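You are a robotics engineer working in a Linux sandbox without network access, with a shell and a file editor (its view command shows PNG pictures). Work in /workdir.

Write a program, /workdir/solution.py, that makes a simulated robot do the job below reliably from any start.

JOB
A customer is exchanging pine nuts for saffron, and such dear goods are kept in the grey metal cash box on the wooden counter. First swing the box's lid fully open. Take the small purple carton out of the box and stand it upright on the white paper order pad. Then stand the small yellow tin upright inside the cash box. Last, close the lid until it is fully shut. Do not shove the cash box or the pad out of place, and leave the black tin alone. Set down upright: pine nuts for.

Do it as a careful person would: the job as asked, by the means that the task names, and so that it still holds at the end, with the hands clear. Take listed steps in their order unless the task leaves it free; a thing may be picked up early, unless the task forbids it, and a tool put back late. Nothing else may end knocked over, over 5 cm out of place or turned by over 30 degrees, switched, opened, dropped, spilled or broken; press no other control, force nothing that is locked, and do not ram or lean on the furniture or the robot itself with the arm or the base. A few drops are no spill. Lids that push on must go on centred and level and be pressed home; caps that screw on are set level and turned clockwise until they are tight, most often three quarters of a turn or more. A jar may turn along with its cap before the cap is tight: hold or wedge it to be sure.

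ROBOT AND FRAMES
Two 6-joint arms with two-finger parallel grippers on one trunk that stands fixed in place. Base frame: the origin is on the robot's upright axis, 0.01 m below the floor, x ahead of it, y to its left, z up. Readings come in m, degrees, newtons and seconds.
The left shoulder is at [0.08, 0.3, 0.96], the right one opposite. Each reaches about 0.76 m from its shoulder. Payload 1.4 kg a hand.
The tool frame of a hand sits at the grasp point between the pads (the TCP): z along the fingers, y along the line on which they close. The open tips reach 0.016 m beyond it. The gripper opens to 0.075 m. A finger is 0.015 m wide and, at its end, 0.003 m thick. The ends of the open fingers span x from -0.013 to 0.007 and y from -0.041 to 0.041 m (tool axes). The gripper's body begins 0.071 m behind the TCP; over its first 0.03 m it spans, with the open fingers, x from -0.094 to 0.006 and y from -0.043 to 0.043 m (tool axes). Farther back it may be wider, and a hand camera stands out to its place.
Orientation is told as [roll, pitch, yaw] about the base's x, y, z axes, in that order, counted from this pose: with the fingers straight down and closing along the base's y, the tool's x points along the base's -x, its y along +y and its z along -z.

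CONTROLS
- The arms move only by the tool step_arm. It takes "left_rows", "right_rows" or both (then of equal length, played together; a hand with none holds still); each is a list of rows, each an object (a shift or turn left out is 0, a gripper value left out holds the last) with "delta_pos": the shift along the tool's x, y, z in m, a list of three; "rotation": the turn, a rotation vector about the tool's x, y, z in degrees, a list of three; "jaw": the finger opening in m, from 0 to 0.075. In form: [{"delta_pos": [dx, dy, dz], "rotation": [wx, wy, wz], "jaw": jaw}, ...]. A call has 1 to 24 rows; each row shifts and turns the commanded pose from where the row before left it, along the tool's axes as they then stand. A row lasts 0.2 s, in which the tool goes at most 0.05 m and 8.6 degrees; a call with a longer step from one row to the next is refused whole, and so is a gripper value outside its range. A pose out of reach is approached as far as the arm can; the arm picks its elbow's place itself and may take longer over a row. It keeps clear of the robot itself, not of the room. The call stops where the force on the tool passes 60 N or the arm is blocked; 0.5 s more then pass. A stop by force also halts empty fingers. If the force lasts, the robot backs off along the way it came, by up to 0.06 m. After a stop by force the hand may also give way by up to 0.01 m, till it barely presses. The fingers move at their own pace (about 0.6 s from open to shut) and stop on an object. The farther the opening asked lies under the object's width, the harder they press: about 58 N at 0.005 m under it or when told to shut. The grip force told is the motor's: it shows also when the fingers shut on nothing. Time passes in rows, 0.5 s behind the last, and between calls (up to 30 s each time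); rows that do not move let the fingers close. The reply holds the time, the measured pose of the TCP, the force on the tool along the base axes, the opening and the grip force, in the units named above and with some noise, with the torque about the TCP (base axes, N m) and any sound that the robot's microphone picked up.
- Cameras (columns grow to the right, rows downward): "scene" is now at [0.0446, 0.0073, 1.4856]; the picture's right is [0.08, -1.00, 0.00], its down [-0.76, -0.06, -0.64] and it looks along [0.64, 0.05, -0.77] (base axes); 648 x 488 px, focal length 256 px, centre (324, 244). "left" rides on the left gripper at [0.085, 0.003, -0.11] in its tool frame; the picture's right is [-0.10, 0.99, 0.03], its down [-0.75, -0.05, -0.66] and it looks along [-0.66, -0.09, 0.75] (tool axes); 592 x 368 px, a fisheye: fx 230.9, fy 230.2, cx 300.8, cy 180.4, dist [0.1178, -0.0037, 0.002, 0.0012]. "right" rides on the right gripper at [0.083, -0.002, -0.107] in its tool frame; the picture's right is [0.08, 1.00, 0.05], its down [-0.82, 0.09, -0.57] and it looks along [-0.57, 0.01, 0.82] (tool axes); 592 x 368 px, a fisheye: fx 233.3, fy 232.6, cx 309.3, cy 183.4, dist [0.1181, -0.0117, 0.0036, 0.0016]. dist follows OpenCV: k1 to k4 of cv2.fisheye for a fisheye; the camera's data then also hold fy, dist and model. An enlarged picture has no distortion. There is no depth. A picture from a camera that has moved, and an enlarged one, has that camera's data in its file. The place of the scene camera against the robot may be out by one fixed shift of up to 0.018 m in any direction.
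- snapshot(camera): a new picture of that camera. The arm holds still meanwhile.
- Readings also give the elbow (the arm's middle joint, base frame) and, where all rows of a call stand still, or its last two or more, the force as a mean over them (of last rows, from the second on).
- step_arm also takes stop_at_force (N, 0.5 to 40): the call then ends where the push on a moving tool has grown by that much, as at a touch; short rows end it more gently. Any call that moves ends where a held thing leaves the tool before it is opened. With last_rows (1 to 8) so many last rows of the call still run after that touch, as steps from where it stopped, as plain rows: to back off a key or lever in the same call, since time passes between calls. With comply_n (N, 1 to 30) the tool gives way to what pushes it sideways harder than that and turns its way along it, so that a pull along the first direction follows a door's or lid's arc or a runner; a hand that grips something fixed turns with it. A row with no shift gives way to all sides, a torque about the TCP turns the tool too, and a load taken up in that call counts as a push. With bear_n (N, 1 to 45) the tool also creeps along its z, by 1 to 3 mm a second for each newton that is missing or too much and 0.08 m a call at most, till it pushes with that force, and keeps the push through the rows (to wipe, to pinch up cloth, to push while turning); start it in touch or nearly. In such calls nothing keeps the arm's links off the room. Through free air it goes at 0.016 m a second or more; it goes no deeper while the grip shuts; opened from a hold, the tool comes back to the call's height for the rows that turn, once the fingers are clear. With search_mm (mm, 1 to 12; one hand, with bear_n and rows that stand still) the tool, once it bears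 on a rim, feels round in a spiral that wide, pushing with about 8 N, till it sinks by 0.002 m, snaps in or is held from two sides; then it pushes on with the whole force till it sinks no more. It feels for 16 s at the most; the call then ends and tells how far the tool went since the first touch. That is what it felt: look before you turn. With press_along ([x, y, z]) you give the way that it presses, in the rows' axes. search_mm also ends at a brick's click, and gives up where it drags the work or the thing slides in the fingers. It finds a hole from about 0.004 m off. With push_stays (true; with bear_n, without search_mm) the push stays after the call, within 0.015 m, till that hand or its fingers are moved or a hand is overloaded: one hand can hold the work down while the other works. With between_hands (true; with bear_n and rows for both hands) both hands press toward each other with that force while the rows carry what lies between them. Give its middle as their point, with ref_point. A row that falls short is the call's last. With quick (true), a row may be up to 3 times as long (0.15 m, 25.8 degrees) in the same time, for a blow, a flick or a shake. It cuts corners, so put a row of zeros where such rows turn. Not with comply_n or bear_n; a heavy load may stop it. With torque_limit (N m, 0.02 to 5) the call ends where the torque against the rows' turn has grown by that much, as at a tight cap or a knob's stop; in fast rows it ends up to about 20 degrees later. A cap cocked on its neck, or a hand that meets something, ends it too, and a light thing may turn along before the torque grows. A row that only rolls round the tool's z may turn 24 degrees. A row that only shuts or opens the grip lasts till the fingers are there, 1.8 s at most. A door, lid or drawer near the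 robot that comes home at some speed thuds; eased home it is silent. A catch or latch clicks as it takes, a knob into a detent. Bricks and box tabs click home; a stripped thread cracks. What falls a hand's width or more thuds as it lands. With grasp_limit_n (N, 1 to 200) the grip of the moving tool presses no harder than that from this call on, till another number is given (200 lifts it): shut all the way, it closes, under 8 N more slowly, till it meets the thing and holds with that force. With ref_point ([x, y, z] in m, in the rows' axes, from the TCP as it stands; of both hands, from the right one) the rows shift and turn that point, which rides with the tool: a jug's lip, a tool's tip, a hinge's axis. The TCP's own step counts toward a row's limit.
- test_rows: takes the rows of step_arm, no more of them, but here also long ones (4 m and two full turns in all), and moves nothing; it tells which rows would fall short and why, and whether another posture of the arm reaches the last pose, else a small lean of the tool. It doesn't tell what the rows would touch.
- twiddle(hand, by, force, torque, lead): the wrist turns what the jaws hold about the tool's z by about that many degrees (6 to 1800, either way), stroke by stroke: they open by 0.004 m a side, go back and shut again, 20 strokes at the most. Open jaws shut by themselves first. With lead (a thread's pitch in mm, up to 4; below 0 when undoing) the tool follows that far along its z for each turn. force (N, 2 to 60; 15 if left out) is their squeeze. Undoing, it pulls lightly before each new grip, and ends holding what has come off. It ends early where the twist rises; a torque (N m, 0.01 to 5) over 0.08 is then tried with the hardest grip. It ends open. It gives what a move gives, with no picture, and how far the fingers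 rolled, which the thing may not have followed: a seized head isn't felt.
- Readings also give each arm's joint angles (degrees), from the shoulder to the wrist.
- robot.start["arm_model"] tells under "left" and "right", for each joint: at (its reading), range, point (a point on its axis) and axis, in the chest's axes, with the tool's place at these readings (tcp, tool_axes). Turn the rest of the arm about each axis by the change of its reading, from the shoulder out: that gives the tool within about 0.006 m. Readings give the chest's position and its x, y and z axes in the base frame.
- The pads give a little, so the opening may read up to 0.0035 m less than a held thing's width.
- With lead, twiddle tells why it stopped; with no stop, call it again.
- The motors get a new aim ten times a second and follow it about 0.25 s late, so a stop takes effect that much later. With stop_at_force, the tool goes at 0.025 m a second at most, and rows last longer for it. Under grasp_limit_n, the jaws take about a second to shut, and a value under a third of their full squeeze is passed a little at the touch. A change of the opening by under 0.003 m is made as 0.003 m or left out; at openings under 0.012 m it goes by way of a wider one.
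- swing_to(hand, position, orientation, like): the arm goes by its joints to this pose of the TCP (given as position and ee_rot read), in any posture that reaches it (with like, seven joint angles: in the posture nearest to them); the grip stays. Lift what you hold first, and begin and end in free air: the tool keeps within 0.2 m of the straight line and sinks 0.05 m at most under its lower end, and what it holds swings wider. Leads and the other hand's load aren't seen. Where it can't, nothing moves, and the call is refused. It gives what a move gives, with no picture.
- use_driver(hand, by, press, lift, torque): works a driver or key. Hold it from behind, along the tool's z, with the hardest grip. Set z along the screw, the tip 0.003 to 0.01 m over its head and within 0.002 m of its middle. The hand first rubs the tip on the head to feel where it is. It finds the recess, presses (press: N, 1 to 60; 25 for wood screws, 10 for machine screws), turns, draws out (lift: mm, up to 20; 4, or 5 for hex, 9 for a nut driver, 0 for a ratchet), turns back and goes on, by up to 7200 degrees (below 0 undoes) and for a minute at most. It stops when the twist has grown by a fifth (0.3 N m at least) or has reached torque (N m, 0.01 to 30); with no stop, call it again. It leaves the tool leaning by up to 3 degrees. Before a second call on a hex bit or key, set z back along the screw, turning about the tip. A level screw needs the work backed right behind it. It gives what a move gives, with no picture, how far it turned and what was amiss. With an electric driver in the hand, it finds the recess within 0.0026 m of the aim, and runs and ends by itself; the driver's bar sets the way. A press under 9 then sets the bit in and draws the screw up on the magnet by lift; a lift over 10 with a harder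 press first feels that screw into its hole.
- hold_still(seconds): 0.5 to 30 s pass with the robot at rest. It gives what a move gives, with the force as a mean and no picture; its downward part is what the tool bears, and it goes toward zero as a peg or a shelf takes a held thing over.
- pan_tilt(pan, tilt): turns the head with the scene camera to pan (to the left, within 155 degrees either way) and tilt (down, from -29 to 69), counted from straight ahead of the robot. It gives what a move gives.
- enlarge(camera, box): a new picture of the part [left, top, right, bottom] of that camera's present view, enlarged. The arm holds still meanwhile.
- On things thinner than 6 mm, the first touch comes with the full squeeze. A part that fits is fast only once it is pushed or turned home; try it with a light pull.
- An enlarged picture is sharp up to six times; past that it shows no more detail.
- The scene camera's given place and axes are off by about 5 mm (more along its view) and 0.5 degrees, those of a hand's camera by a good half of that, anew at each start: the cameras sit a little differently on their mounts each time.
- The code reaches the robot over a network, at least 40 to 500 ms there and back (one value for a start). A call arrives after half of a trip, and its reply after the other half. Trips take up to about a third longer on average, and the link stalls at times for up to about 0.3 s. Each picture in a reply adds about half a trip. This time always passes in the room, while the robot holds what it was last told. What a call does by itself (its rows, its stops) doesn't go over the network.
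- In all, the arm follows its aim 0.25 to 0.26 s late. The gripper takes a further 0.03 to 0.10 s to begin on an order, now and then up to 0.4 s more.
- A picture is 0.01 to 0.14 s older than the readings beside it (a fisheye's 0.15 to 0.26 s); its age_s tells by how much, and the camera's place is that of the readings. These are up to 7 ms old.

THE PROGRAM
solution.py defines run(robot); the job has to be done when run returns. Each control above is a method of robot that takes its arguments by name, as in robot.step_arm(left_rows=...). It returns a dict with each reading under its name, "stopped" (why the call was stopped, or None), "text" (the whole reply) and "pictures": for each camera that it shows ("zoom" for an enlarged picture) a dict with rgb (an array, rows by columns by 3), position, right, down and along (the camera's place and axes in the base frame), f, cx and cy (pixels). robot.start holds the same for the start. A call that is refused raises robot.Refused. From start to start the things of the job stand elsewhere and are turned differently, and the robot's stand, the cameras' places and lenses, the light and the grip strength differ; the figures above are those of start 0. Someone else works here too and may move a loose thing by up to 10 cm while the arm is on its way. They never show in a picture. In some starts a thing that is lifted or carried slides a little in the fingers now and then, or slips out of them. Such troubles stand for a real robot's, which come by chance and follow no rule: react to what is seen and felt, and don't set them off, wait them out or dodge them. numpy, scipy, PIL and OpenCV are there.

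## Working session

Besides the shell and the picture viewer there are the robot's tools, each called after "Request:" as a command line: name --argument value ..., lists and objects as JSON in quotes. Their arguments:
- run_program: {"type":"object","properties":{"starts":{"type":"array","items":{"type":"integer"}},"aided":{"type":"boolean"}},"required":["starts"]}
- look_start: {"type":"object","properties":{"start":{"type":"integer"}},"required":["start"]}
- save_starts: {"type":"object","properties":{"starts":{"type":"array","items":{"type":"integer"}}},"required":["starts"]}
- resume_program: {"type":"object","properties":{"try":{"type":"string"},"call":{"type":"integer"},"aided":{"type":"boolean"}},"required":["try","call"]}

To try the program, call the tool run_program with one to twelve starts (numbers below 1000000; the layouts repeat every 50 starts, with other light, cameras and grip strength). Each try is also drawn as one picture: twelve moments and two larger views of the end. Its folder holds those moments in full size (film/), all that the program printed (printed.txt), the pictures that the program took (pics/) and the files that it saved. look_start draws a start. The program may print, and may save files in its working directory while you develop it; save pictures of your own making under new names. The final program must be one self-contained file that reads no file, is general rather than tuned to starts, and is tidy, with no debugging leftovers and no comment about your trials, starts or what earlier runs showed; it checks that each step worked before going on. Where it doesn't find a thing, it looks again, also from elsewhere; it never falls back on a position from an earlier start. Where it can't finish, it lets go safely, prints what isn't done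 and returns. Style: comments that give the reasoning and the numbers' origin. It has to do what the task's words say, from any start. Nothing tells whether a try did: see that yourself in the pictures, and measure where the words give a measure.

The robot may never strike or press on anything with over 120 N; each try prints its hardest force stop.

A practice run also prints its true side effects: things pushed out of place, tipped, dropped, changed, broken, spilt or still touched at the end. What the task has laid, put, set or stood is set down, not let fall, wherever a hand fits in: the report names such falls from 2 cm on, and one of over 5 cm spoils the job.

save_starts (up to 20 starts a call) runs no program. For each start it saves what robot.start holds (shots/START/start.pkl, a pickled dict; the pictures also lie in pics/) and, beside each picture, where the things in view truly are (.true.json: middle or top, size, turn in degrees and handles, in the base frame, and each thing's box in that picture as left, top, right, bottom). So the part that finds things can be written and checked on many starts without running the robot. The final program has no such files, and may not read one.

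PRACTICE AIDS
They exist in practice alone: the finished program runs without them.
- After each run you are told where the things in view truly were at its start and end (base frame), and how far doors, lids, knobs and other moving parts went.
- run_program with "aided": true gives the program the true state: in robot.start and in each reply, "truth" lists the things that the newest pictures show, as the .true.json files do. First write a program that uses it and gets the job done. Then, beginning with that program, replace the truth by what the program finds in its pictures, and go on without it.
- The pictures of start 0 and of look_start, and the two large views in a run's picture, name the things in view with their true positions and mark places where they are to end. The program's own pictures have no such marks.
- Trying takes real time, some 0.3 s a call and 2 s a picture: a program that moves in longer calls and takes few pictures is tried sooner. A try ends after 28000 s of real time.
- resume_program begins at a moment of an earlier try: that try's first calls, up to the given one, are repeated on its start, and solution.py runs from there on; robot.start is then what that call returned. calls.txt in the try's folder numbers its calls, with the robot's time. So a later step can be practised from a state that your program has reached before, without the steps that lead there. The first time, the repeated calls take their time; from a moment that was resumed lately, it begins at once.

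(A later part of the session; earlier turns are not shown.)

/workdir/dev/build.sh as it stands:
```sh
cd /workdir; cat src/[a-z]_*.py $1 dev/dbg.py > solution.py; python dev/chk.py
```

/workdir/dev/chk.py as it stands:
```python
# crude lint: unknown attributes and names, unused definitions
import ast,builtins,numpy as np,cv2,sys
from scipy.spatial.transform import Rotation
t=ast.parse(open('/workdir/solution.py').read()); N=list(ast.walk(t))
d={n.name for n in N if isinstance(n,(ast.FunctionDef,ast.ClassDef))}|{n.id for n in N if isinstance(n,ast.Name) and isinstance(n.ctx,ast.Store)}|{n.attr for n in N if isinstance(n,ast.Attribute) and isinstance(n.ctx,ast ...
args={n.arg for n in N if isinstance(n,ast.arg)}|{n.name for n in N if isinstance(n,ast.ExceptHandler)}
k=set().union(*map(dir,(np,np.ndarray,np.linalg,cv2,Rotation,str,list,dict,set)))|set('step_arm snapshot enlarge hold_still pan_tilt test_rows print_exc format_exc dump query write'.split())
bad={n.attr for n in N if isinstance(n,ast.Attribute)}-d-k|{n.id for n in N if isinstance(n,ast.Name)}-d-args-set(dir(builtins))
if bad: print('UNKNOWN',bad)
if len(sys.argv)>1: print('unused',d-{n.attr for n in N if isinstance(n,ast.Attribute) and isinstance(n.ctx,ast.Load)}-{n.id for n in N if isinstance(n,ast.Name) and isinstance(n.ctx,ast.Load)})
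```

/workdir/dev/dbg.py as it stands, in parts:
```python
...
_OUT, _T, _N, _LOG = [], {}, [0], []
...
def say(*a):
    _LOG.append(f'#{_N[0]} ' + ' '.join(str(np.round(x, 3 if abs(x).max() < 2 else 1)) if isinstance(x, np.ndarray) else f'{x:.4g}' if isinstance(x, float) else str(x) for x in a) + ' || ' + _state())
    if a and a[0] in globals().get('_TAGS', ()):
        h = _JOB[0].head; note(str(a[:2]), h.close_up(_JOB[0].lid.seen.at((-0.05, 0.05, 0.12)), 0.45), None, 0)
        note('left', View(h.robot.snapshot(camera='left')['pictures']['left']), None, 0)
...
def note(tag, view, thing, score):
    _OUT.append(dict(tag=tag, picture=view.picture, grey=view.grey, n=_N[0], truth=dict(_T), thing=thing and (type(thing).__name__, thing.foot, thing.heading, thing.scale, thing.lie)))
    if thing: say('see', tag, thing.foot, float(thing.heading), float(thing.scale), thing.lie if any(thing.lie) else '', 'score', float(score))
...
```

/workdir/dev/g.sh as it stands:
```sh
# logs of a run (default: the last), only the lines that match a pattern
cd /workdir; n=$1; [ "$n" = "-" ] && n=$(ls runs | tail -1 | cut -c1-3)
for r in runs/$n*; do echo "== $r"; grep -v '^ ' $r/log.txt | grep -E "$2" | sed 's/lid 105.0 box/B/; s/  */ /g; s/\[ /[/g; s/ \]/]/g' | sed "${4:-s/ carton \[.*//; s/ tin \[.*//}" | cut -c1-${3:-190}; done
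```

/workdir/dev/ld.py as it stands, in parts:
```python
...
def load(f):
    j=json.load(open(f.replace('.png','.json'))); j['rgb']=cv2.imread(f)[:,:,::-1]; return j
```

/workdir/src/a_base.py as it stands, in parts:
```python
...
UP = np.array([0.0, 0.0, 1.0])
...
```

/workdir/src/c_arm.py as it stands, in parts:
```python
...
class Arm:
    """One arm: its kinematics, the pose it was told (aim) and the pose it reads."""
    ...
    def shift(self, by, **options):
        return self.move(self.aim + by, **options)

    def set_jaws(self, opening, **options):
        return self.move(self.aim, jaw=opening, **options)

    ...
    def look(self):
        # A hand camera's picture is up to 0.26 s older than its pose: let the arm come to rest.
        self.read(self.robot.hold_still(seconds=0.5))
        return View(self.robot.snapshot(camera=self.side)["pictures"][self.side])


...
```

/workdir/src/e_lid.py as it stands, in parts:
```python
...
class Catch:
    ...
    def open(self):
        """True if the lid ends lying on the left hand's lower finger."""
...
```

```bash
cd /workdir && ls runs/089_start97 runs/089_start97/film | head -40; sed -n '236,250p' runs/089_start97/calls.txt | cut -c1-220; grep -n "" runs/089_start97/log.txt | sed -n '1,20p' | cut -c1-200; cat /tmp/t37.txt | tail -30
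```

```text
runs/089_start97:
calls.txt
film
film.png
log.txt
out.pkl
pics
printed.txt
solution.py

runs/089_start97/film:
00_0s.png
01_13s.png
02_38s.png
03_62s.png
04_99s.png
05_122s.png
06_144s.png
07_205s.png
08_240s.png
09_293s.png
10_348s.png
11_386s.png
236 333.1 s hold_still
237 333.2 s snapshot
238 335.4 s step_arm
239 338.5 s step_arm
240 344.3 s step_arm
241 348.4 s step_arm
242 350.2 s step_arm
243 351.1 s step_arm
244 352.0 s step_arm
245 352.9 s step_arm
246 354.3 s step_arm
247 355.2 s step_arm
248 356.6 s step_arm
249 359.6 s step_arm
250 363.9 s step_arm
1:#7 see order pad [ 0.55 -0.09  0.9 ] 2.634 0.9759  score 0.85 || lid -0.0 box 0,0 y0 t0 tin [0.418, 0.072, 0.921] t0 y-85
2:#10 see cash box [0.585 0.116 0.9  ] -22.11 0.8958  score 0.9 || lid -0.0 box 0,0 y0 t0
3:#13 see cash box [0.585 0.116 0.9  ] -22.15 0.8958  score 0.8917 || lid -0.0 box 0,0 y0 t0
4:#14 see head lock [0.515 0.146 0.918] -22.15 0.8958  score 0.994 || lid -0.0 box 0,0 y0 t0
5:#18 spread 22 -33 || lid -0.0 box 0,0 y0 t0
6:#21 see yellow tin [0.415 0.068 0.9  ] 0.0005 1.033  score 0.8917 || lid -0.0 box 0,0 y0 t0
7:#21 plan direct 0 0.2309 ('left', 0.0475) [ 41.8   6.6  93.9 -30.   25. ] [ 40.3  -1.3  93.9 -45.   25. ] || lid -0.0 box 0,0 y0 t0
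8:#21 go 19 0.19 || lid -0.0 box 0,0 y0 t0
9:#24 see hand [0.41  0.074 0.899] 0.0006178 1.034  score 0.625 || lid -0.0 box 0,0 y0 t0
10:#24 sight [-5.   6.2 -0.9] 0.0001178 0.7234 0.625 || lid -0.0 box 0,0 y0 t0
11:#24 offset [-5.   6.2 -0.9] || lid -0.0 box 0,0 y0 t0
12:#27 see hand [0.412 0.074 0.895] 0.0005166 1.033  score 0.825 || lid -0.0 box 0,0 y0 t0 carton [0.573, 0.127, 0.924] t0 y67
13:#27 sight [ 2.7  0.2 -4. ] 1.659e-05 0.7818 0.825 || lid -0.0 box 0,0 y0 t0
14:#41 lowered [-2.5 -1.1 -1.2 -1.8 -1.2 -0.   0.5  0.3 -0.1 -0.1  1.5  1.9  1.7  1.9] || lid -0.0 box 0,0 y0 t0
15:#41 down [-0.46   0.261  1.826] || lid -0.0 box 0,0 y0 t0
16:#43 see down [0.412 0.074 0.895] 0.0005 1.033  score 0 || lid -0.0 box 0,0 y0 t0
17:#44 gripped 0.0461 0.0475 || lid -0.0 box 0,0 y0 t0 tin [0.416, 0.07, 0.921] t0 y-84
18:#45 !! stopped in row 12 (left hand): the held thing left the tool; the commanded pose is now the measured one [] || lid -0.0 box 0,0 y0 t0 tin [0.479, 0.164, 0.914] t90 y-34
19:#45 go 18 0.18 || lid -0.0 box 0,0 y0 t0
20:#49 see yellow tin [0.473 0.159 0.9  ] 56.85 1.009 (0, 90, 0) score 0.9583 || lid -0.0 box 0,0 y0 t0
50 Tin (0, 90, 0) (51,-3) h-104 IN: r18/69 t32>32 (39,-12) 26s | r38/38 t50>-40 (44,-11) 11s | r20/20 t45>45 (52,6) 4s
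50 Tin (0, 90, 0) (49,-3) h90 IN: l27/78 t40>40 (39,-15) 30s | r30/30 t-40>50 (51,5) 11s
50 Carton (0, 90, 0) (63,-15) h10 : r130/219 t45>45 (40,-15) 29s | r8/68 t25>25 (40,-21) 47s | r40/40 t-40>50 (62,-17) 37s
59 Tin (0, 90, 0) (40,-15) h131 : r33/33 t-40>50 (55,1) 10s
59 Tin (0, 90, 0) (57,-1) h9 IN: r76/142 t40>40 (44,3) 16s | l43/43 t-45>45 (56,1) 27s
59 Carton (0, 90, 0) (58,-25) h-10 : r44/135 t32>32 (43,3) 28s | l59/59 t-40>50 (43,3) 51s | r20/20 t40>40 (61,-30) 5s
64 Tin (0, 90, 0) (49,-25) h-67 : r8/57 t25>25 (40,-12) 29s | r28/28 t-45>45 (57,-4) 11s
64 Tin (0, 90, 0) (50,-22) h-45 : r17/65 t32>25 (40,-13) 21s | r28/28 t-45>45 (56,-4) 9s
64 Carton (0, 90, 0) (61,-21) h147 : r32/97 t40>25 (39,-18) 35s | l46/46 t45>-45 (41,-8) 26s | r32/32 t40>40 (61,-27) 1s
65 Tin (0, 90, 0) (43,-7) h147 : r51/51 t45>-45 (37,-0) 37s | l6/6 t25>25 (48,13) 6s
65 Tin (0, 90, 0) (48,7) h83 IN: l41/41 t-40>50 (48,13) 32s
65 Carton (0, 180, 0) (51,6) h-89 IN: l119/195 t50>-40 (48,8) 17s | r56/56 t50>-40 (37,-5) 24s | r16/16 t32>32 (57,-17) 2s
```

View /workdir/runs/089_start97/film.png

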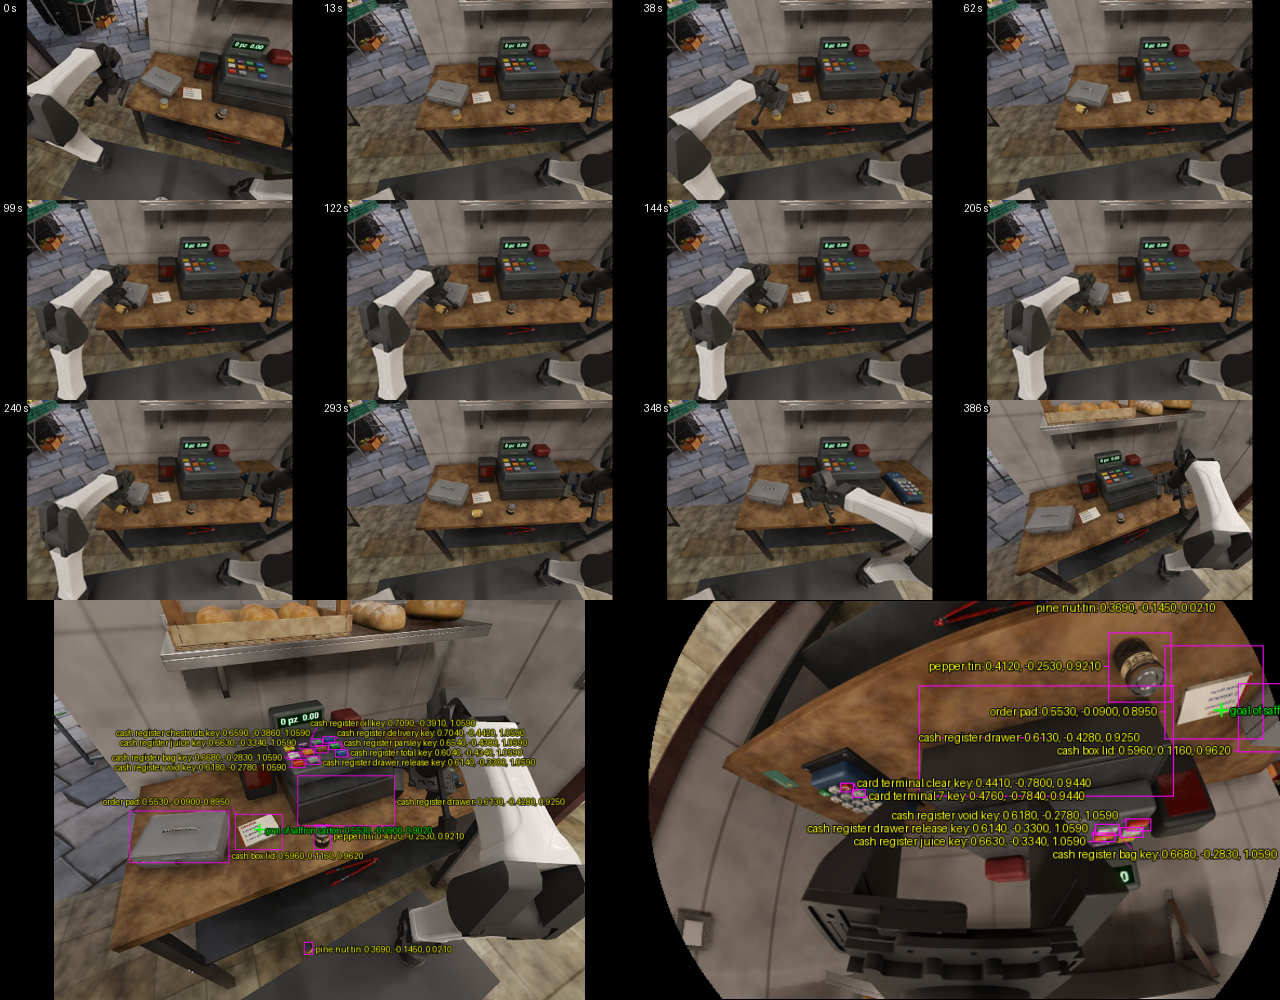

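```bash
cd /workdir && cat dev/w.py dev/t38.py; python - <<'E'
import pickle
o=pickle.load(open('runs/089_start97/out.pkl','rb'))
for i,e in enumerate(o): print(i,e['n'],e['tag'],end=' | ')
E
grep -l "left the tool" runs/*/log.txt; grep -h "left the tool" runs/0[78]*/log.txt | cut -c1-220
```

```text
from see import *
import see
o=pickle.load(open(f'runs/{sys.argv[1]}/out.pkl','rb')); cols=int(sys.argv[2]); I=[int(a) for a in sys.argv[3:]] or range(len(o)); ims=[]
for i in I:
    e=o[i]; v=View(e['picture']); t=e['thing'] and getattr(see,e['thing'][0])(*e['thing'][1:])
    im=draw(v,[t]); ims.append(im[::-1,::-1].copy() if v.eye[2]<1.4 else im)
w=min(592,1700//cols); mont(ims,'pics/m.png',cols,(w,int(w*0.68)),[f"{i} {o[i]['tag']}" for i in I])
from t37 import *
ims=[];S=sorted(glob.glob('/workdir/runs/'+sys.argv[1]+'*'))
for r in S:
    v,box,pad,tin=scene(r); room=Room(v,box,[box.points(),tin.points()],[pad.points()])
    k=2; im=draw(v,[box,pad,tin],k=k)
    for p in room.points[room.points[:,2]==COUNTER]: cv2.circle(im,tuple(np.int32(np.array(v.pixels(p))*k)),1,(0,0,255),-1)
    for p in room.free_spots: cv2.circle(im,tuple(np.int32(np.array(v.pixels(p))*k)),3,(255,255,0),-1)
    u,w=np.int32(np.array(v.pixels((box.foot+2*pad.foot)/3-[0.07,0,0]))*k); ims.append(im[w-170:w+190,u-290:u+270])
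mont(ims,'/workdir/pics/m.png',4,(420,270),[s[-2:] for s in S])
0 7 order pad | 1 10 cash box | 2 13 cash box | 3 14 head lock | 4 21 yellow tin | 5 24 hand | 6 27 hand | 7 43 down | 8 49 yellow tin | 9 52 hand | 10 55 hand | 11 66 hand | 12 78 hand | 13 89 hand | 14 103 hand | 15 118 yellow tin | 16 121 hand | 17 124 hand | 18 138 hand | 19 156 hand | 20 166 hand | 21 184 down | 22 213 yellow tin | 23 216 hand | 24 219 hand | 25 237 down | runs/029_start4/log.txt
runs/031_start4/log.txt
runs/039_start5/log.txt
runs/040_start13/log.txt
runs/046_start5/log.txt
runs/057_start62/log.txt
runs/057_start64/log.txt
runs/057_start79/log.txt
runs/059_start57/log.txt
runs/059_start64/log.txt
runs/059_start65/log.txt
runs/073_start65/log.txt
runs/085_start64/log.txt
runs/089_start52/log.txt
runs/089_start97/log.txt
#29 !! stopped in row 1 (left hand): the held thing left the tool; the commanded pose is now the measured one [] || lid -0.0 box 0,0 y0 t0 carton [0.474, 0.125, 0.934] t0 y89 tin [0.432, -0.126, 0.931] t0 y-48
#39 !! stopped in row 1 (left hand): the held thing left the tool; the commanded pose is now the measured one [] || lid -0.0 box 2,-2 y-1 t0 carton [0.475, 0.124, 0.934] t0 y89
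#45 !! stopped in row 2 (left hand): the held thing left the tool; the commanded pose is now the measured one [] || lid -0.0 box 2,-2 y-1 t0
#54 !! stopped in row 1 (left hand): the held thing left the tool; the commanded pose is now the measured one [] || lid -0.0 box 10,-11 y-1 t0 carton [0.482, 0.117, 0.934] t0 y88
#67 !! stopped in row 2 (left hand): the held thing left the tool; the commanded pose is now the measured one [] || lid -0.0 box 10,-11 y-1 t0 carton [0.482, 0.116, 0.934] t0 y88
#104 !! stopped in row 1 (left hand): the held thing left the tool; the commanded pose is now the measured one [] || lid -0.0 box 26,-32 y-4 t0 carton [0.497, 0.099, 0.934] t0 y86
#212 !! stopped in row 5 (right hand): the held thing left the tool; the commanded pose is now the measured one [] || lid 105.0 box 23,-5 y-5 t0 tin [0.521, -0.261, 0.922] t90 y-171
#277 !! stopped in row 12 (left hand): the held thing left the tool; the commanded pose is now the measured one [] || lid 105.0 box 17,-5 y-4 t0 tin [0.519, -0.062, 0.929] t90 y110
#45 !! stopped in row 12 (left hand): the held thing left the tool; the commanded pose is now the measured one [] || lid -0.0 box 0,0 y0 t0 tin [0.479, 0.164, 0.914] t90 y-34
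#246 !! stopped in row 1 (right hand): the held thing left the tool; the commanded pose is now the measured one ['heard: thud'] || lid -0.0 box 8,-5 y0 t0 tin [0.369, -0.145, 0.021] t180 y-156
```

```bash
cd /workdir && python dev/w.py 089_start97 3 7 21 22 24 25 4; sh dev/g.sh 089_start52 'plan|gripped|standing|holding|!!|down|held|offset' 200 's/xxx//' | tail -40
```

```text
#221 down [0.006 0.172 0.612] || B 17,-5 y-4 t0
#223 see down [0.434 0.022 0.917] -46.03 0.9528 score 0 || B 17,-5 y-4 t0
#224 gripped 0.0363 0.0333 || B 17,-5 y-4 t0 carton [0.435, 0.02, 0.936] t0 y43
#225 holding 0.0354 || B 17,-5 y-4 t0 carton [0.433, 0.019, 1.03] t1 y43
#226 holding 0.0354 || B 17,-5 y-4 t0 carton [0.544, -0.151, 1.03] t1 y0
#227 holding 0.0354 || B 17,-5 y-4 t0 carton [0.573, -0.141, 0.994] t1 y0
#240 held up [-12.8 -13.5 -13.3 -12.3 -10.6 -7. -3.1 0.5] || B 17,-5 y-4 t0 carton [0.576, -0.144, 0.945] t1 y-1
#240 standing [0.437 -0.681 -1.509] || B 17,-5 y-4 t0
#240 holding 0.0352 || B 17,-5 y-4 t0
#251 plan direct 10 10.23 ('left', 0.0456) [42. -10.3 93.7 -45. 40.] [60.7 16.4 94.1 -15. 40.] || B 17,-5 y-4 t0
#255 offset [-12.5 8. 11.2] || B 17,-5 y-4 t0
#273 down [0.62 0.148 -0.747] || B 17,-5 y-4 t0
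#275 see down [0.406 -0.093 0.909] -5.529e-07 0.9916 score 0 || B 17,-5 y-4 t0
#276 gripped 0.0437 0.0456 || B 17,-5 y-4 t0 tin [0.41, -0.099, 0.936] t0 y180
#277 !! stopped in row 12 (left hand): the held thing left the tool; the commanded pose is now the measured one [] || B 17,-5 y-4 t0 tin [0.519, -0.062, 0.929] t90 y110
#283 plan direct inf 62.69 ('right', 0.0448) [53.4 -6.1 92.4 19.6 40.] [43.6 3.8 92.4 90. 40.] || B 17,-5 y-4 t0
#286 offset [-8.8 -1.4 19.] || B 17,-5 y-4 t0
#302 down [-0.206 -0.419 0.982] || B 17,-5 y-4 t0
#304 see down [0.513 -0.067 0.917] 19.59 0.9735 (0, 90, 0) score 0 || B 17,-5 y-4 t0
#305 gripped 0.0439 0.0448 || B 17,-5 y-4 t0 tin [0.52, -0.065, 0.928] t90 y108
#306 holding 0.0439 || B 17,-5 y-4 t0 tin [0.519, -0.066, 1.018] t90 y110
#307 holding 0.0439 || B 17,-5 y-4 t0 tin [0.424, 0.027, 1.023] t89 y-180
#308 holding 0.0439 || B 17,-5 y-4 t0 tin [0.424, 0.028, 0.968] t90 y177
#322 held up [-12.7 -12.1 -12.6 -11.5 -9.6 -5.3 -1.3 2.4] || B 17,-5 y-4 t0 tin [0.428, 0.034, 0.929] t89 y180
#322 standing [5. 5.1 -3.6] || B 17,-5 y-4 t0
#322 holding 0.0437 || B 17,-5 y-4 t0
#330 plan direct 28 28.14 ('left', 0.0447) [43.3 3.1 92.4 86.6 -45.] [62.7 15.9 94. -15. 45.] || B 17,-5 y-4 t0
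#330 !! range left -10.49 [-17. 22.4 87.6 56.8 -43.4 -108.8] || B 17,-5 y-4 t0
#333 offset [-6.7 4.1 12.9] || B 17,-5 y-4 t0
#350 down [-0.072 0.152 0.366] || B 17,-5 y-4 t0
#352 see down [0.427 0.03 0.913] 86.59 0.9726 (0, 90, 0) score 0 || B 17,-5 y-4 t0
#353 gripped 0.0437 0.0447 || B 17,-5 y-4 t0 tin [0.424, 0.034, 0.928] t90 y176
#354 holding 0.0437 || B 17,-5 y-4 t0 tin [0.424, 0.034, 1.011] t90 y177
#354 !! range left -8.151 [-13.6 46.2 32.5 56.2 -1. 1.] || B 17,-5 y-4 t0
#356 holding 0.0437 || B 17,-5 y-4 t0 tin [0.627, 0.158, 1.047] t1 y150
#357 holding 0.0437 || B 17,-5 y-4 t0 tin [0.627, 0.158, 0.987] t1 y150
#373 held up [-12.3 -12.5 -10.5 -11.4 -12.2 -12.4 -8.6 -5.1 -1.2 3.1] || B 17,-5 y-4 t0 tin [0.638, 0.158, 0.941] t2 y150
#373 standing [8.3 -1.8 -10.9] || B 17,-5 y-4 t0
#373 holding 0.0437 || B 17,-5 y-4 t0
#400 !! None ['heard: click'] || lid -0.0 box 13,-5 y-3 t0
```

View /workdir/pics/m.png

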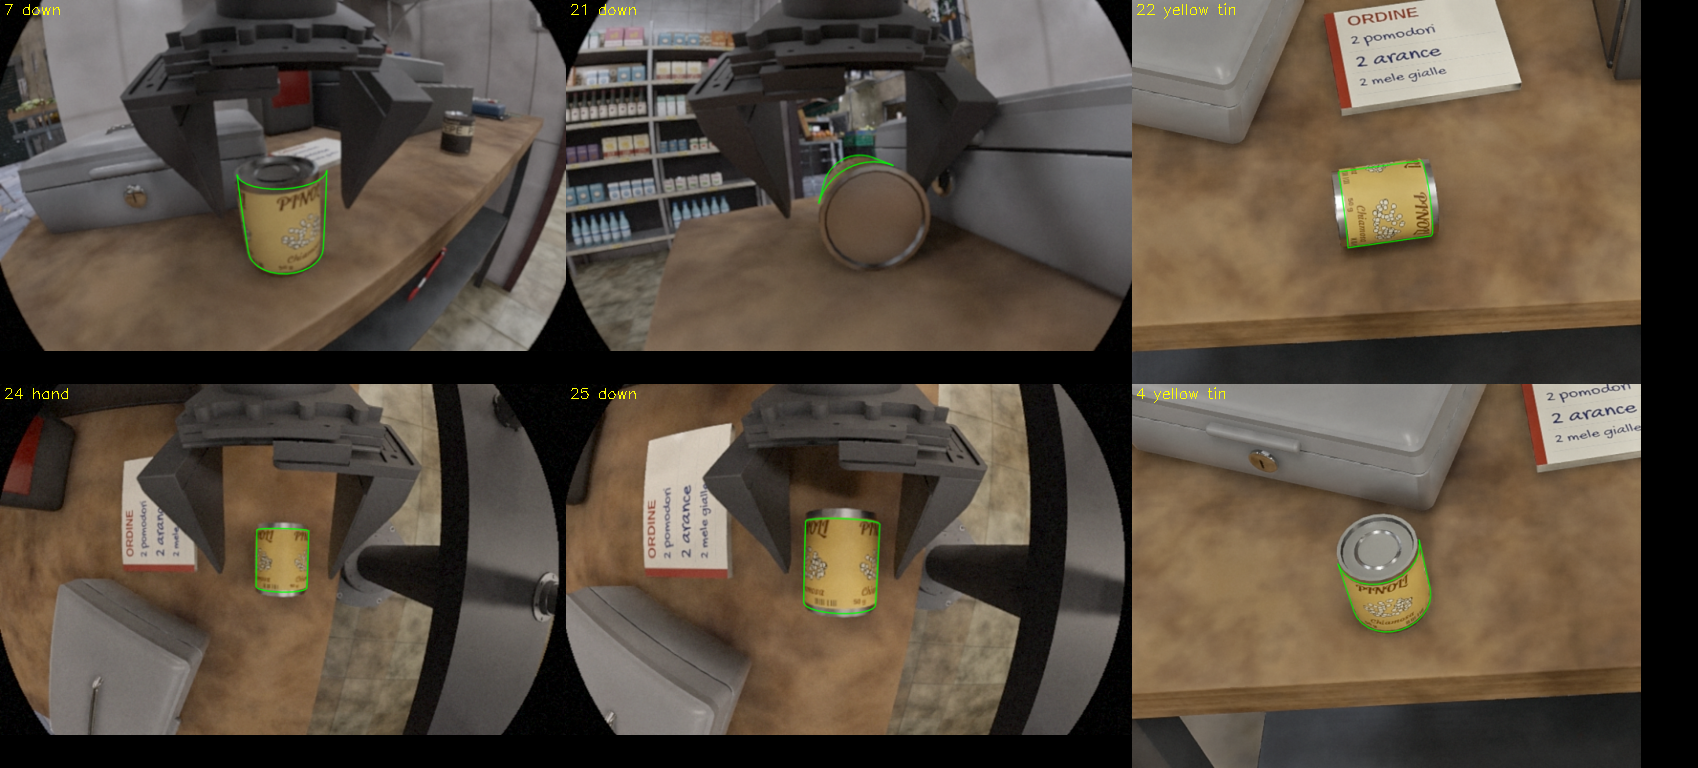

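```bash
cd /workdir && cat > dev/x_rise.py <<'E'
def run(robot):
    arm = Arm(robot, "left")
    for i in range(12):
        ok = arm.shift(0.008 * UP, step=0.01)
        t = _T['pine nut tin']
        say("up", arm.width, arm.position, (np.array(t['centre']) - arm.position) @ arm.axes * 1000)
        if not ok: break
        if i in (0, 4, 8): note("up", arm.look(), None, 0)
E
sh dev/build.sh dev/x_rise.py
```

```text
UNKNOWN {'_JOB'}
```

Request:
resume_program --try "089_start97" --call 44 --aided true

```text
start 97: the program ran to its end; ended at 67 s after 17 calls; force stops 0; side effects: pinoli tipped; pinoli was dropped, not set down; pine nut tin was let fall 7 cm into its place; picture: runs/090_start97/film.png
truly, at the start (base frame, m): cash box lid middle [0.588, 0.12, 0.962], turned to -0.0 degrees (shut 0.0, open 105.0); order pad middle [0.553, -0.09, 0.895], turned -88.0 degrees; pine nut tin middle [0.418, 0.072, 0.921], turned -85.0 degrees; pepper tin middle [0.412, -0.253, 0.921], turned 43.0 degrees; cash box middle [0.59, 0.12, 0.916], turned -113.0 degrees; cash register total key middle [0.604, -0.434, 1.059], slid to -0.0 (shut 0.0, open 0.004); card terminal clear key middle [0.441, -0.78, 0.944], slid to -0.0 (shut 0.0, open 0.004); cash register drawer middle [0.613, -0.428, 0.925], slid to 0.0 (shut 0.0, open 0.24); cash register drawer release key middle [0.614, -0.33, 1.059], slid to -0.0 (shut 0.0, open 0.004); card terminal 7 key middle [0.476, -0.784, 0.944], slid to -0.0 (shut 0.0, open 0.004); cash register parsley key middle [0.654, -0.438, 1.059], slid to -0.0 (shut 0.0, open 0.004); card terminal 0 key middle [0.438, -0.814, 0.944], slid to -0.0 (shut 0.0, open 0.004); cash register void key middle [0.618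, -0.278, 1.059], slid to -0.0 (shut 0.0, open 0.004); cash register chestnuts key middle [0.659, -0.386, 1.059], slid to -0.0 (shut 0.0, open 0.004); card terminal 4 key middle [0.511, -0.787, 0.944], slid to -0.0 (shut 0.0, open 0.004); card terminal 8 key middle [0.473, -0.817, 0.944], slid to -0.0 (shut 0.0, open 0.004)
truly, at the end (base frame, m): cash box lid middle [0.588, 0.12, 0.962], turned to -0.0 degrees (shut 0.0, open 105.0); order pad middle [0.553, -0.09, 0.895], turned -88.0 degrees; pine nut tin middle [0.428, 0.009, 0.914], turned 11.0 degrees; cash box middle [0.59, 0.12, 0.916], turned -113.0 degrees; pepper tin middle [0.412, -0.253, 0.921], turned 43.0 degrees; cash register total key middle [0.604, -0.434, 1.059], slid to -0.0 (shut 0.0, open 0.004); cash register drawer release key middle [0.614, -0.33, 1.059], slid to -0.0 (shut 0.0, open 0.004); cash register void key middle [0.618, -0.278, 1.059], slid to -0.0 (shut 0.0, open 0.004); cash register parsley key middle [0.654, -0.438, 1.059], slid to -0.0 (shut 0.0, open 0.004); cash register drawer middle [0.613, -0.428, 0.925], slid to 0.0 (shut 0.0, open 0.24); cash register chestnuts key middle [0.659, -0.386, 1.059], slid to -0.0 (shut 0.0, open 0.004); cash register juice key middle [0.663, -0.334, 1.059], slid to -0.0 (shut 0.0, open 0.004); cash register bag key middle [0.668, -0.283, 1.059], slid to -0.0 (shut 0.0, open 0.004); card terminal clear key middle [0.441, -0.78, 0.944], slid to -0.0 (shut 0.0, open 0.004); cash register delivery key middle [0.704, -0.442, 1.059], slid to -0.0 (shut 0.0, open 0.004); cash register oil key middle [0.709, -0.391, 1.059], slid to -0.0 (shut 0.0, open 0.004)
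truly, parts that move: cash box lid turns from 0 (shut) to 105 (open) degrees: -0 at the start, -0 to -0 on the way, -0 at the end; cash register total key slides from 0 (shut) to 4 (open) mm: -0 at the start, -0 to -0 on the way, -0 at the end; card terminal clear key slides from 0 (shut) to 4 (open) mm: -0 at the start, -0 to -0 on the way, -0 at the end; cash register drawer slides from 0 (shut) to 240 (open) mm: 0 at the start, 0 to 0 on the way, 0 at the end; cash register drawer release key slides from 0 (shut) to 4 (open) mm: -0 at the start, -0 to -0 on the way, -0 at the end; card terminal 7 key slides from 0 (shut) to 4 (open) mm: -0 at the start, -0 to -0 on the way, -0 at the end; cash register parsley key slides from 0 (shut) to 4 (open) mm: -0 at the start, -0 to -0 on the way, -0 at the end; card terminal 0 key slides from 0 (shut) to 4 (open) mm: -0 at the start, -0 to -0 on the way, -0 at the end
```

```bash
cd /workdir && cat runs/090_start97/log.txt | cut -c1-200; grep -h "gripped" runs/08[5-9]*/log.txt | grep -c tin;  grep -h "gripped" runs/08[5-9]*/log.txt | grep -c carton; sh dev/g.sh 086_start97 'plan|gripped|standing|holding|!!' 200 's/xxx//' | head -12; sh dev/g.sh 085_start64 'plan|gripped|standing|holding|!!' 200 's/xxx//' | sed -n 8,20p
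```

```text
#1 up 0.0461 [0.413 0.075 0.939] [ 5.  -2.6 14.1] || lid -0.0 box 0,0 y0 t0 tin [0.413, 0.072, 0.924] t1 y-84
#4 up 0.0461 [0.415 0.074 0.947] [ 5.  -3.3 13.8] || lid -0.0 box 0,0 y0 t0 carton [0.573, 0.127, 0.924] t0 y67 tin [0.414, 0.071, 0.932] t1 y-84
#5 up 0.0461 [0.414 0.075 0.952] [ 4.8 -2.3 14.1] || lid -0.0 box 0,0 y0 t0 tin [0.414, 0.072, 0.937] t1 y-84
#6 up 0.0461 [0.414 0.074 0.96 ] [ 4.7 -3.  14.7] || lid -0.0 box 0,0 y0 t0 tin [0.414, 0.071, 0.945] t1 y-84
#7 up 0.0461 [0.414 0.075 0.968] [ 4.9 -3.6 14.4] || lid -0.0 box 0,0 y0 t0 tin [0.414, 0.071, 0.953] t1 y-84
#10 up 0.0461 [0.415 0.074 0.976] [ 5.1 -3.4 14.4] || lid -0.0 box 0,0 y0 t0 tin [0.414, 0.071, 0.961] t1 y-84
#11 up 0.0461 [0.415 0.074 0.986] [ 5.2 -2.8 14.3] || lid -0.0 box 0,0 y0 t0 tin [0.415, 0.071, 0.971] t1 y-84
#12 up 0.0461 [0.415 0.075 0.994] [ 4.6 -3.2 14.8] || lid -0.0 box 0,0 y0 t0 tin [0.415, 0.071, 0.979] t1 y-84
#13 up 0.0461 [0.415 0.074 1.004] [ 4.5 -2.9 14.4] || lid -0.0 box 0,0 y0 t0 tin [0.415, 0.071, 0.989] t1 y-84
#16 up 0.0467 [0.415 0.074 1.013] [ 8.  -2.8 22.7] || lid -0.0 box 0,0 y0 t0 tin [0.416, 0.071, 0.989] t2 y-84
#17 !! stopped in row 1 (left hand): the held thing left the tool; the commanded pose is now the measured one [] || lid -0.0 box 0,0 y0 t0 tin [0.428, 0.009, 0.914] t90 y11
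#17 up 0.0164 [0.416 0.073 1.016] [  4.7 -49.7 109.8] || lid -0.0 box 0,0 y0 t0
#17 end || lid -0.0 box 0,0 y0 t0
19
27
== runs/086_start97
#25 plan direct 1 0.6164 ('left', 0.04747695187603912) [41.8 6.6 93.9 -30. 25.] [41.5 -2.2 93.9 -30. 25.] || lid -0.0 box 0,0 y0 t0
#47 gripped 0.0461 0.04748 || lid -0.0 box 0,0 y0 t0 tin [0.416, 0.069, 0.921] t0 y-85
#48 holding 0.0461 || lid -0.0 box 0,0 y0 t0 tin [0.415, 0.069, 1.014] t0 y-85
#49 holding 0.0461 || lid -0.0 box 0,0 y0 t0 tin [0.411, -0.017, 1.015] t1 y-85
#64 standing [0.787 -0.793 0.651] || lid -0.0 box 0,0 y0 t0
#71 plan direct 1 0.5754 ('right', 0.047546450863072603) [41.5 -1.9 94. 30. 25.] [41.1 -9.8 94. 30. 25.] || lid -0.0 box 0,0 y0 t0
#94 gripped 0.0458 0.04755 || lid -0.0 box 0,0 y0 t0 tin [0.414, -0.019, 0.921] t0 y-85
#95 holding 0.0458 || lid -0.0 box 0,0 y0 t0 tin [0.414, -0.019, 1.016] t1 y-85
#96 holding 0.0458 || lid -0.0 box 0,0 y0 t0 tin [0.409, -0.094, 1.012] t1 y-86
#113 standing [-0. -0. -3.4] || lid -0.0 box 0,0 y0 t0
#210 gripped 0.0468 0.04634 || B 23,-5 y-5 t0
#211 holding 0.0468 || B 23,-5 y-5 t0 tin [0.486, -0.267, 1.015] t2 y-156
#212 !! stopped in row 5 (right hand): the held thing left the tool; the commanded pose is now the measured one [] || B 23,-5 y-5 t0 tin [0.521, -0.261, 0.922] t90 y-171
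#212 holding 0.0102 || B 23,-5 y-5 t0
#217 plan direct 10 9.533 ('right', 0.045840245846939645) [51.8 -27.1 93.7 -0. 39.] [55.6 -3.5 94.1 15. 39.] || B 23,-5 y-5 t0
#228 plan direct 10 9.692 ('right', 0.04535041503980821) [51.5 -27.1 93.7 0. 39.] [55.6 -3.5 94.1 15. 39.] || B 23,-5 y-5 t0
#253 gripped 0 0.04535 || B 23,-5 y-5 t0
#260 plan direct 10 9.541 ('right', 0.04582319135386738) [51.8 -27.1 93.7 -0. 39.] [55.6 -3.5 94.1 15. 39.] || B 23,-5 y-5 t0
#285 gripped 0.0003 0.04582 || B 23,-5 y-5 t0
#292 plan direct 10 9.641 ('right', 0.04553155204223281) [51.8 -27. 93.7 -0. 39.] [55.6 -3.5 94.1 15. 39.] || B 23,-5 y-5 t0
#318 gripped 0 0.04553 || B 23,-5 y-5 t0
#325 plan direct 10 9.722 ('right', 0.0453306161182318) [51.1 -26.7 93.7 -0. 39.] [55.6 -3.5 94.1 15. 39.] || B 23,-5 y-5 t0
#351 gripped 0 0.04533 || B 23,-5 y-5 t0
```

```bash
cd /workdir && cat > dev/x_rise.py <<'E'
def run(robot):
    arm = Arm(robot, "left")
    arm.set_jaws(0, grasp_limit_n=10)
    r = robot.hold_still(seconds=0.5); say("grip", r['left_finger_force'], r['left_width'])
    for i in range(13):
        ok = arm.shift(0.008 * UP, step=0.01)
        t = _T['pine nut tin']
        say("up", arm.width, arm.position, (np.array(t['centre']) - arm.position) @ arm.axes * 1000)
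        if not ok: break
    for i in range(3):
        robot.hold_still(seconds=0.5); say("after")
E
sh dev/build.sh dev/x_rise.py
```

```text
UNKNOWN {'_JOB'}
```

Request:
resume_program --try "089_start97" --call 43 --aided true

```text
start 97: the program ran to its end; ended at 69 s after 16 calls; force stops 0; side effects: pinoli tipped; pinoli was dropped, not set down; pine nut tin was let fall 8 cm into its place; picture: runs/091_start97/film.png
truly, at the start (base frame, m): cash box lid middle [0.588, 0.12, 0.962], turned to -0.0 degrees (shut 0.0, open 105.0); order pad middle [0.553, -0.09, 0.895], turned -88.0 degrees; pine nut tin middle [0.418, 0.072, 0.921], turned -85.0 degrees; pepper tin middle [0.412, -0.253, 0.921], turned 43.0 degrees; cash box middle [0.59, 0.12, 0.916], turned -113.0 degrees; cash register total key middle [0.604, -0.434, 1.059], slid to -0.0 (shut 0.0, open 0.004); card terminal clear key middle [0.441, -0.78, 0.944], slid to -0.0 (shut 0.0, open 0.004); cash register drawer middle [0.613, -0.428, 0.925], slid to 0.0 (shut 0.0, open 0.24); cash register drawer release key middle [0.614, -0.33, 1.059], slid to -0.0 (shut 0.0, open 0.004); card terminal 7 key middle [0.476, -0.784, 0.944], slid to -0.0 (shut 0.0, open 0.004); cash register parsley key middle [0.654, -0.438, 1.059], slid to -0.0 (shut 0.0, open 0.004); card terminal 0 key middle [0.438, -0.814, 0.944], slid to -0.0 (shut 0.0, open 0.004); cash register void key middle [0.618, -0.278, 1.059], slid to -0.0 (shut 0.0, open 0.004); cash register chestnuts key middle [0.659, -0.386, 1.059], slid to -0.0 (shut 0.0, open 0.004); card terminal 4 key middle [0.511, -0.787, 0.944], slid to -0.0 (shut 0.0, open 0.004); card terminal 8 key middle [0.473, -0.817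, 0.944], slid to -0.0 (shut 0.0, open 0.004)
truly, at the end (base frame, m): cash box lid middle [0.588, 0.12, 0.962], turned to -0.0 degrees (shut 0.0, open 105.0); saffron carton middle [0.573, 0.127, 0.924], turned 67.0 degrees; order pad middle [0.553, -0.09, 0.895], turned -88.0 degrees; pine nut tin middle [0.377, -0.033, 0.914], turned -20.0 degrees; cash box middle [0.59, 0.12, 0.916], turned -113.0 degrees; pepper tin middle [0.412, -0.253, 0.921], turned 43.0 degrees; cash register total key middle [0.604, -0.434, 1.059], slid to -0.0 (shut 0.0, open 0.004); cash register drawer release key middle [0.614, -0.33, 1.059], slid to -0.0 (shut 0.0, open 0.004); cash register void key middle [0.618, -0.278, 1.059], slid to -0.0 (shut 0.0, open 0.004); cash register parsley key middle [0.654, -0.438, 1.059], slid to -0.0 (shut 0.0, open 0.004); cash register drawer middle [0.613, -0.428, 0.925], slid to 0.0 (shut 0.0, open 0.24); cash register chestnuts key middle [0.659, -0.386, 1.059], slid to -0.0 (shut 0.0, open 0.004); cash register juice key middle [0.663, -0.334, 1.059], slid to -0.0 (shut 0.0, open 0.004); cash register bag key middle [0.668, -0.283, 1.059], slid to -0.0 (shut 0.0, open 0.004); card terminal clear key middle [0.441, -0.78, 0.944], slid to -0.0 (shut 0.0, open 0.004); cash register delivery key middle [0.704, -0.442, 1.059], slid to -0.0 (shut 0.0, open 0.004)
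truly, parts that move: cash box lid turns from 0 (shut) to 105 (open) degrees: -0 at the start, -0 to -0 on the way, -0 at the end; cash register total key slides from 0 (shut) to 4 (open) mm: -0 at the start, -0 to -0 on the way, -0 at the end; card terminal clear key slides from 0 (shut) to 4 (open) mm: -0 at the start, -0 to -0 on the way, -0 at the end; cash register drawer slides from 0 (shut) to 240 (open) mm: 0 at the start, 0 to 0 on the way, 0 at the end; cash register drawer release key slides from 0 (shut) to 4 (open) mm: -0 at the start, -0 to -0 on the way, -0 at the end; card terminal 7 key slides from 0 (shut) to 4 (open) mm: -0 at the start, -0 to -0 on the way, -0 at the end; cash register parsley key slides from 0 (shut) to 4 (open) mm: -0 at the start, -0 to -0 on the way, -0 at the end; card terminal 0 key slides from 0 (shut) to 4 (open) mm: -0 at the start, -0 to -0 on the way, -0 at the end
```

```bash
cd /workdir && cat runs/091_start97/log.txt | cut -c1-200
```

```text
#2 grip 11 0.0463 || lid -0.0 box 0,0 y0 t0 carton [0.573, 0.127, 0.924] t0 y67 tin [0.416, 0.07, 0.921] t0 y-85
#3 up 0.0463 [0.413 0.075 0.938] [ 4.8 -2.5 14.1] || lid -0.0 box 0,0 y0 t0 tin [0.413, 0.072, 0.923] t1 y-85
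#4 up 0.0463 [0.414 0.074 0.946] [ 4.9 -3.1 14.4] || lid -0.0 box 0,0 y0 t0 tin [0.414, 0.071, 0.931] t1 y-85
#5 up 0.0461 [0.414 0.074 0.954] [ 4.9 -2.8 14.2] || lid -0.0 box 0,0 y0 t0 tin [0.414, 0.071, 0.939] t1 y-85
#6 up 0.0461 [0.414 0.074 0.961] [ 4.9 -2.6 14.5] || lid -0.0 box 0,0 y0 t0 tin [0.414, 0.071, 0.946] t1 y-85
#7 up 0.0461 [0.414 0.074 0.969] [ 4.8 -2.5 14.6] || lid -0.0 box 0,0 y0 t0 tin [0.414, 0.071, 0.954] t1 y-85
#8 up 0.0461 [0.415 0.074 0.978] [ 4.7 -2.1 14.4] || lid -0.0 box 0,0 y0 t0 tin [0.415, 0.071, 0.963] t1 y-85
#9 up 0.0461 [0.415 0.074 0.987] [ 5.1 -2.8 14.9] || lid -0.0 box 0,0 y0 t0 tin [0.415, 0.071, 0.971] t1 y-85
#10 up 0.0461 [0.415 0.074 0.995] [ 4.3 -3.2 14.6] || lid -0.0 box 0,0 y0 t0 tin [0.415, 0.07, 0.98] t1 y-85
#11 up 0.0461 [0.415 0.074 1.005] [ 4.5 -3.3 14.7] || lid -0.0 box 0,0 y0 t0 tin [0.415, 0.07, 0.99] t1 y-85
#12 up 0.0461 [0.415 0.074 1.012] [ 4.5 -3.7 14.8] || lid -0.0 box 0,0 y0 t0 tin [0.415, 0.07, 0.997] t1 y-85
#13 !! stopped in row 1 (left hand): the held thing left the tool; the commanded pose is now the measured one [] || lid -0.0 box 0,0 y0 t0 tin [0.377, -0.033, 0.914] t90 y-20
#13 up 0.0291 [0.416 0.073 1.024] [  29.7 -112.1  106.7] || lid -0.0 box 0,0 y0 t0
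#14 after || lid -0.0 box 0,0 y0 t0
#15 after || lid -0.0 box 0,0 y0 t0
#16 after || lid -0.0 box 0,0 y0 t0
#16 end || lid -0.0 box 0,0 y0 t0
```

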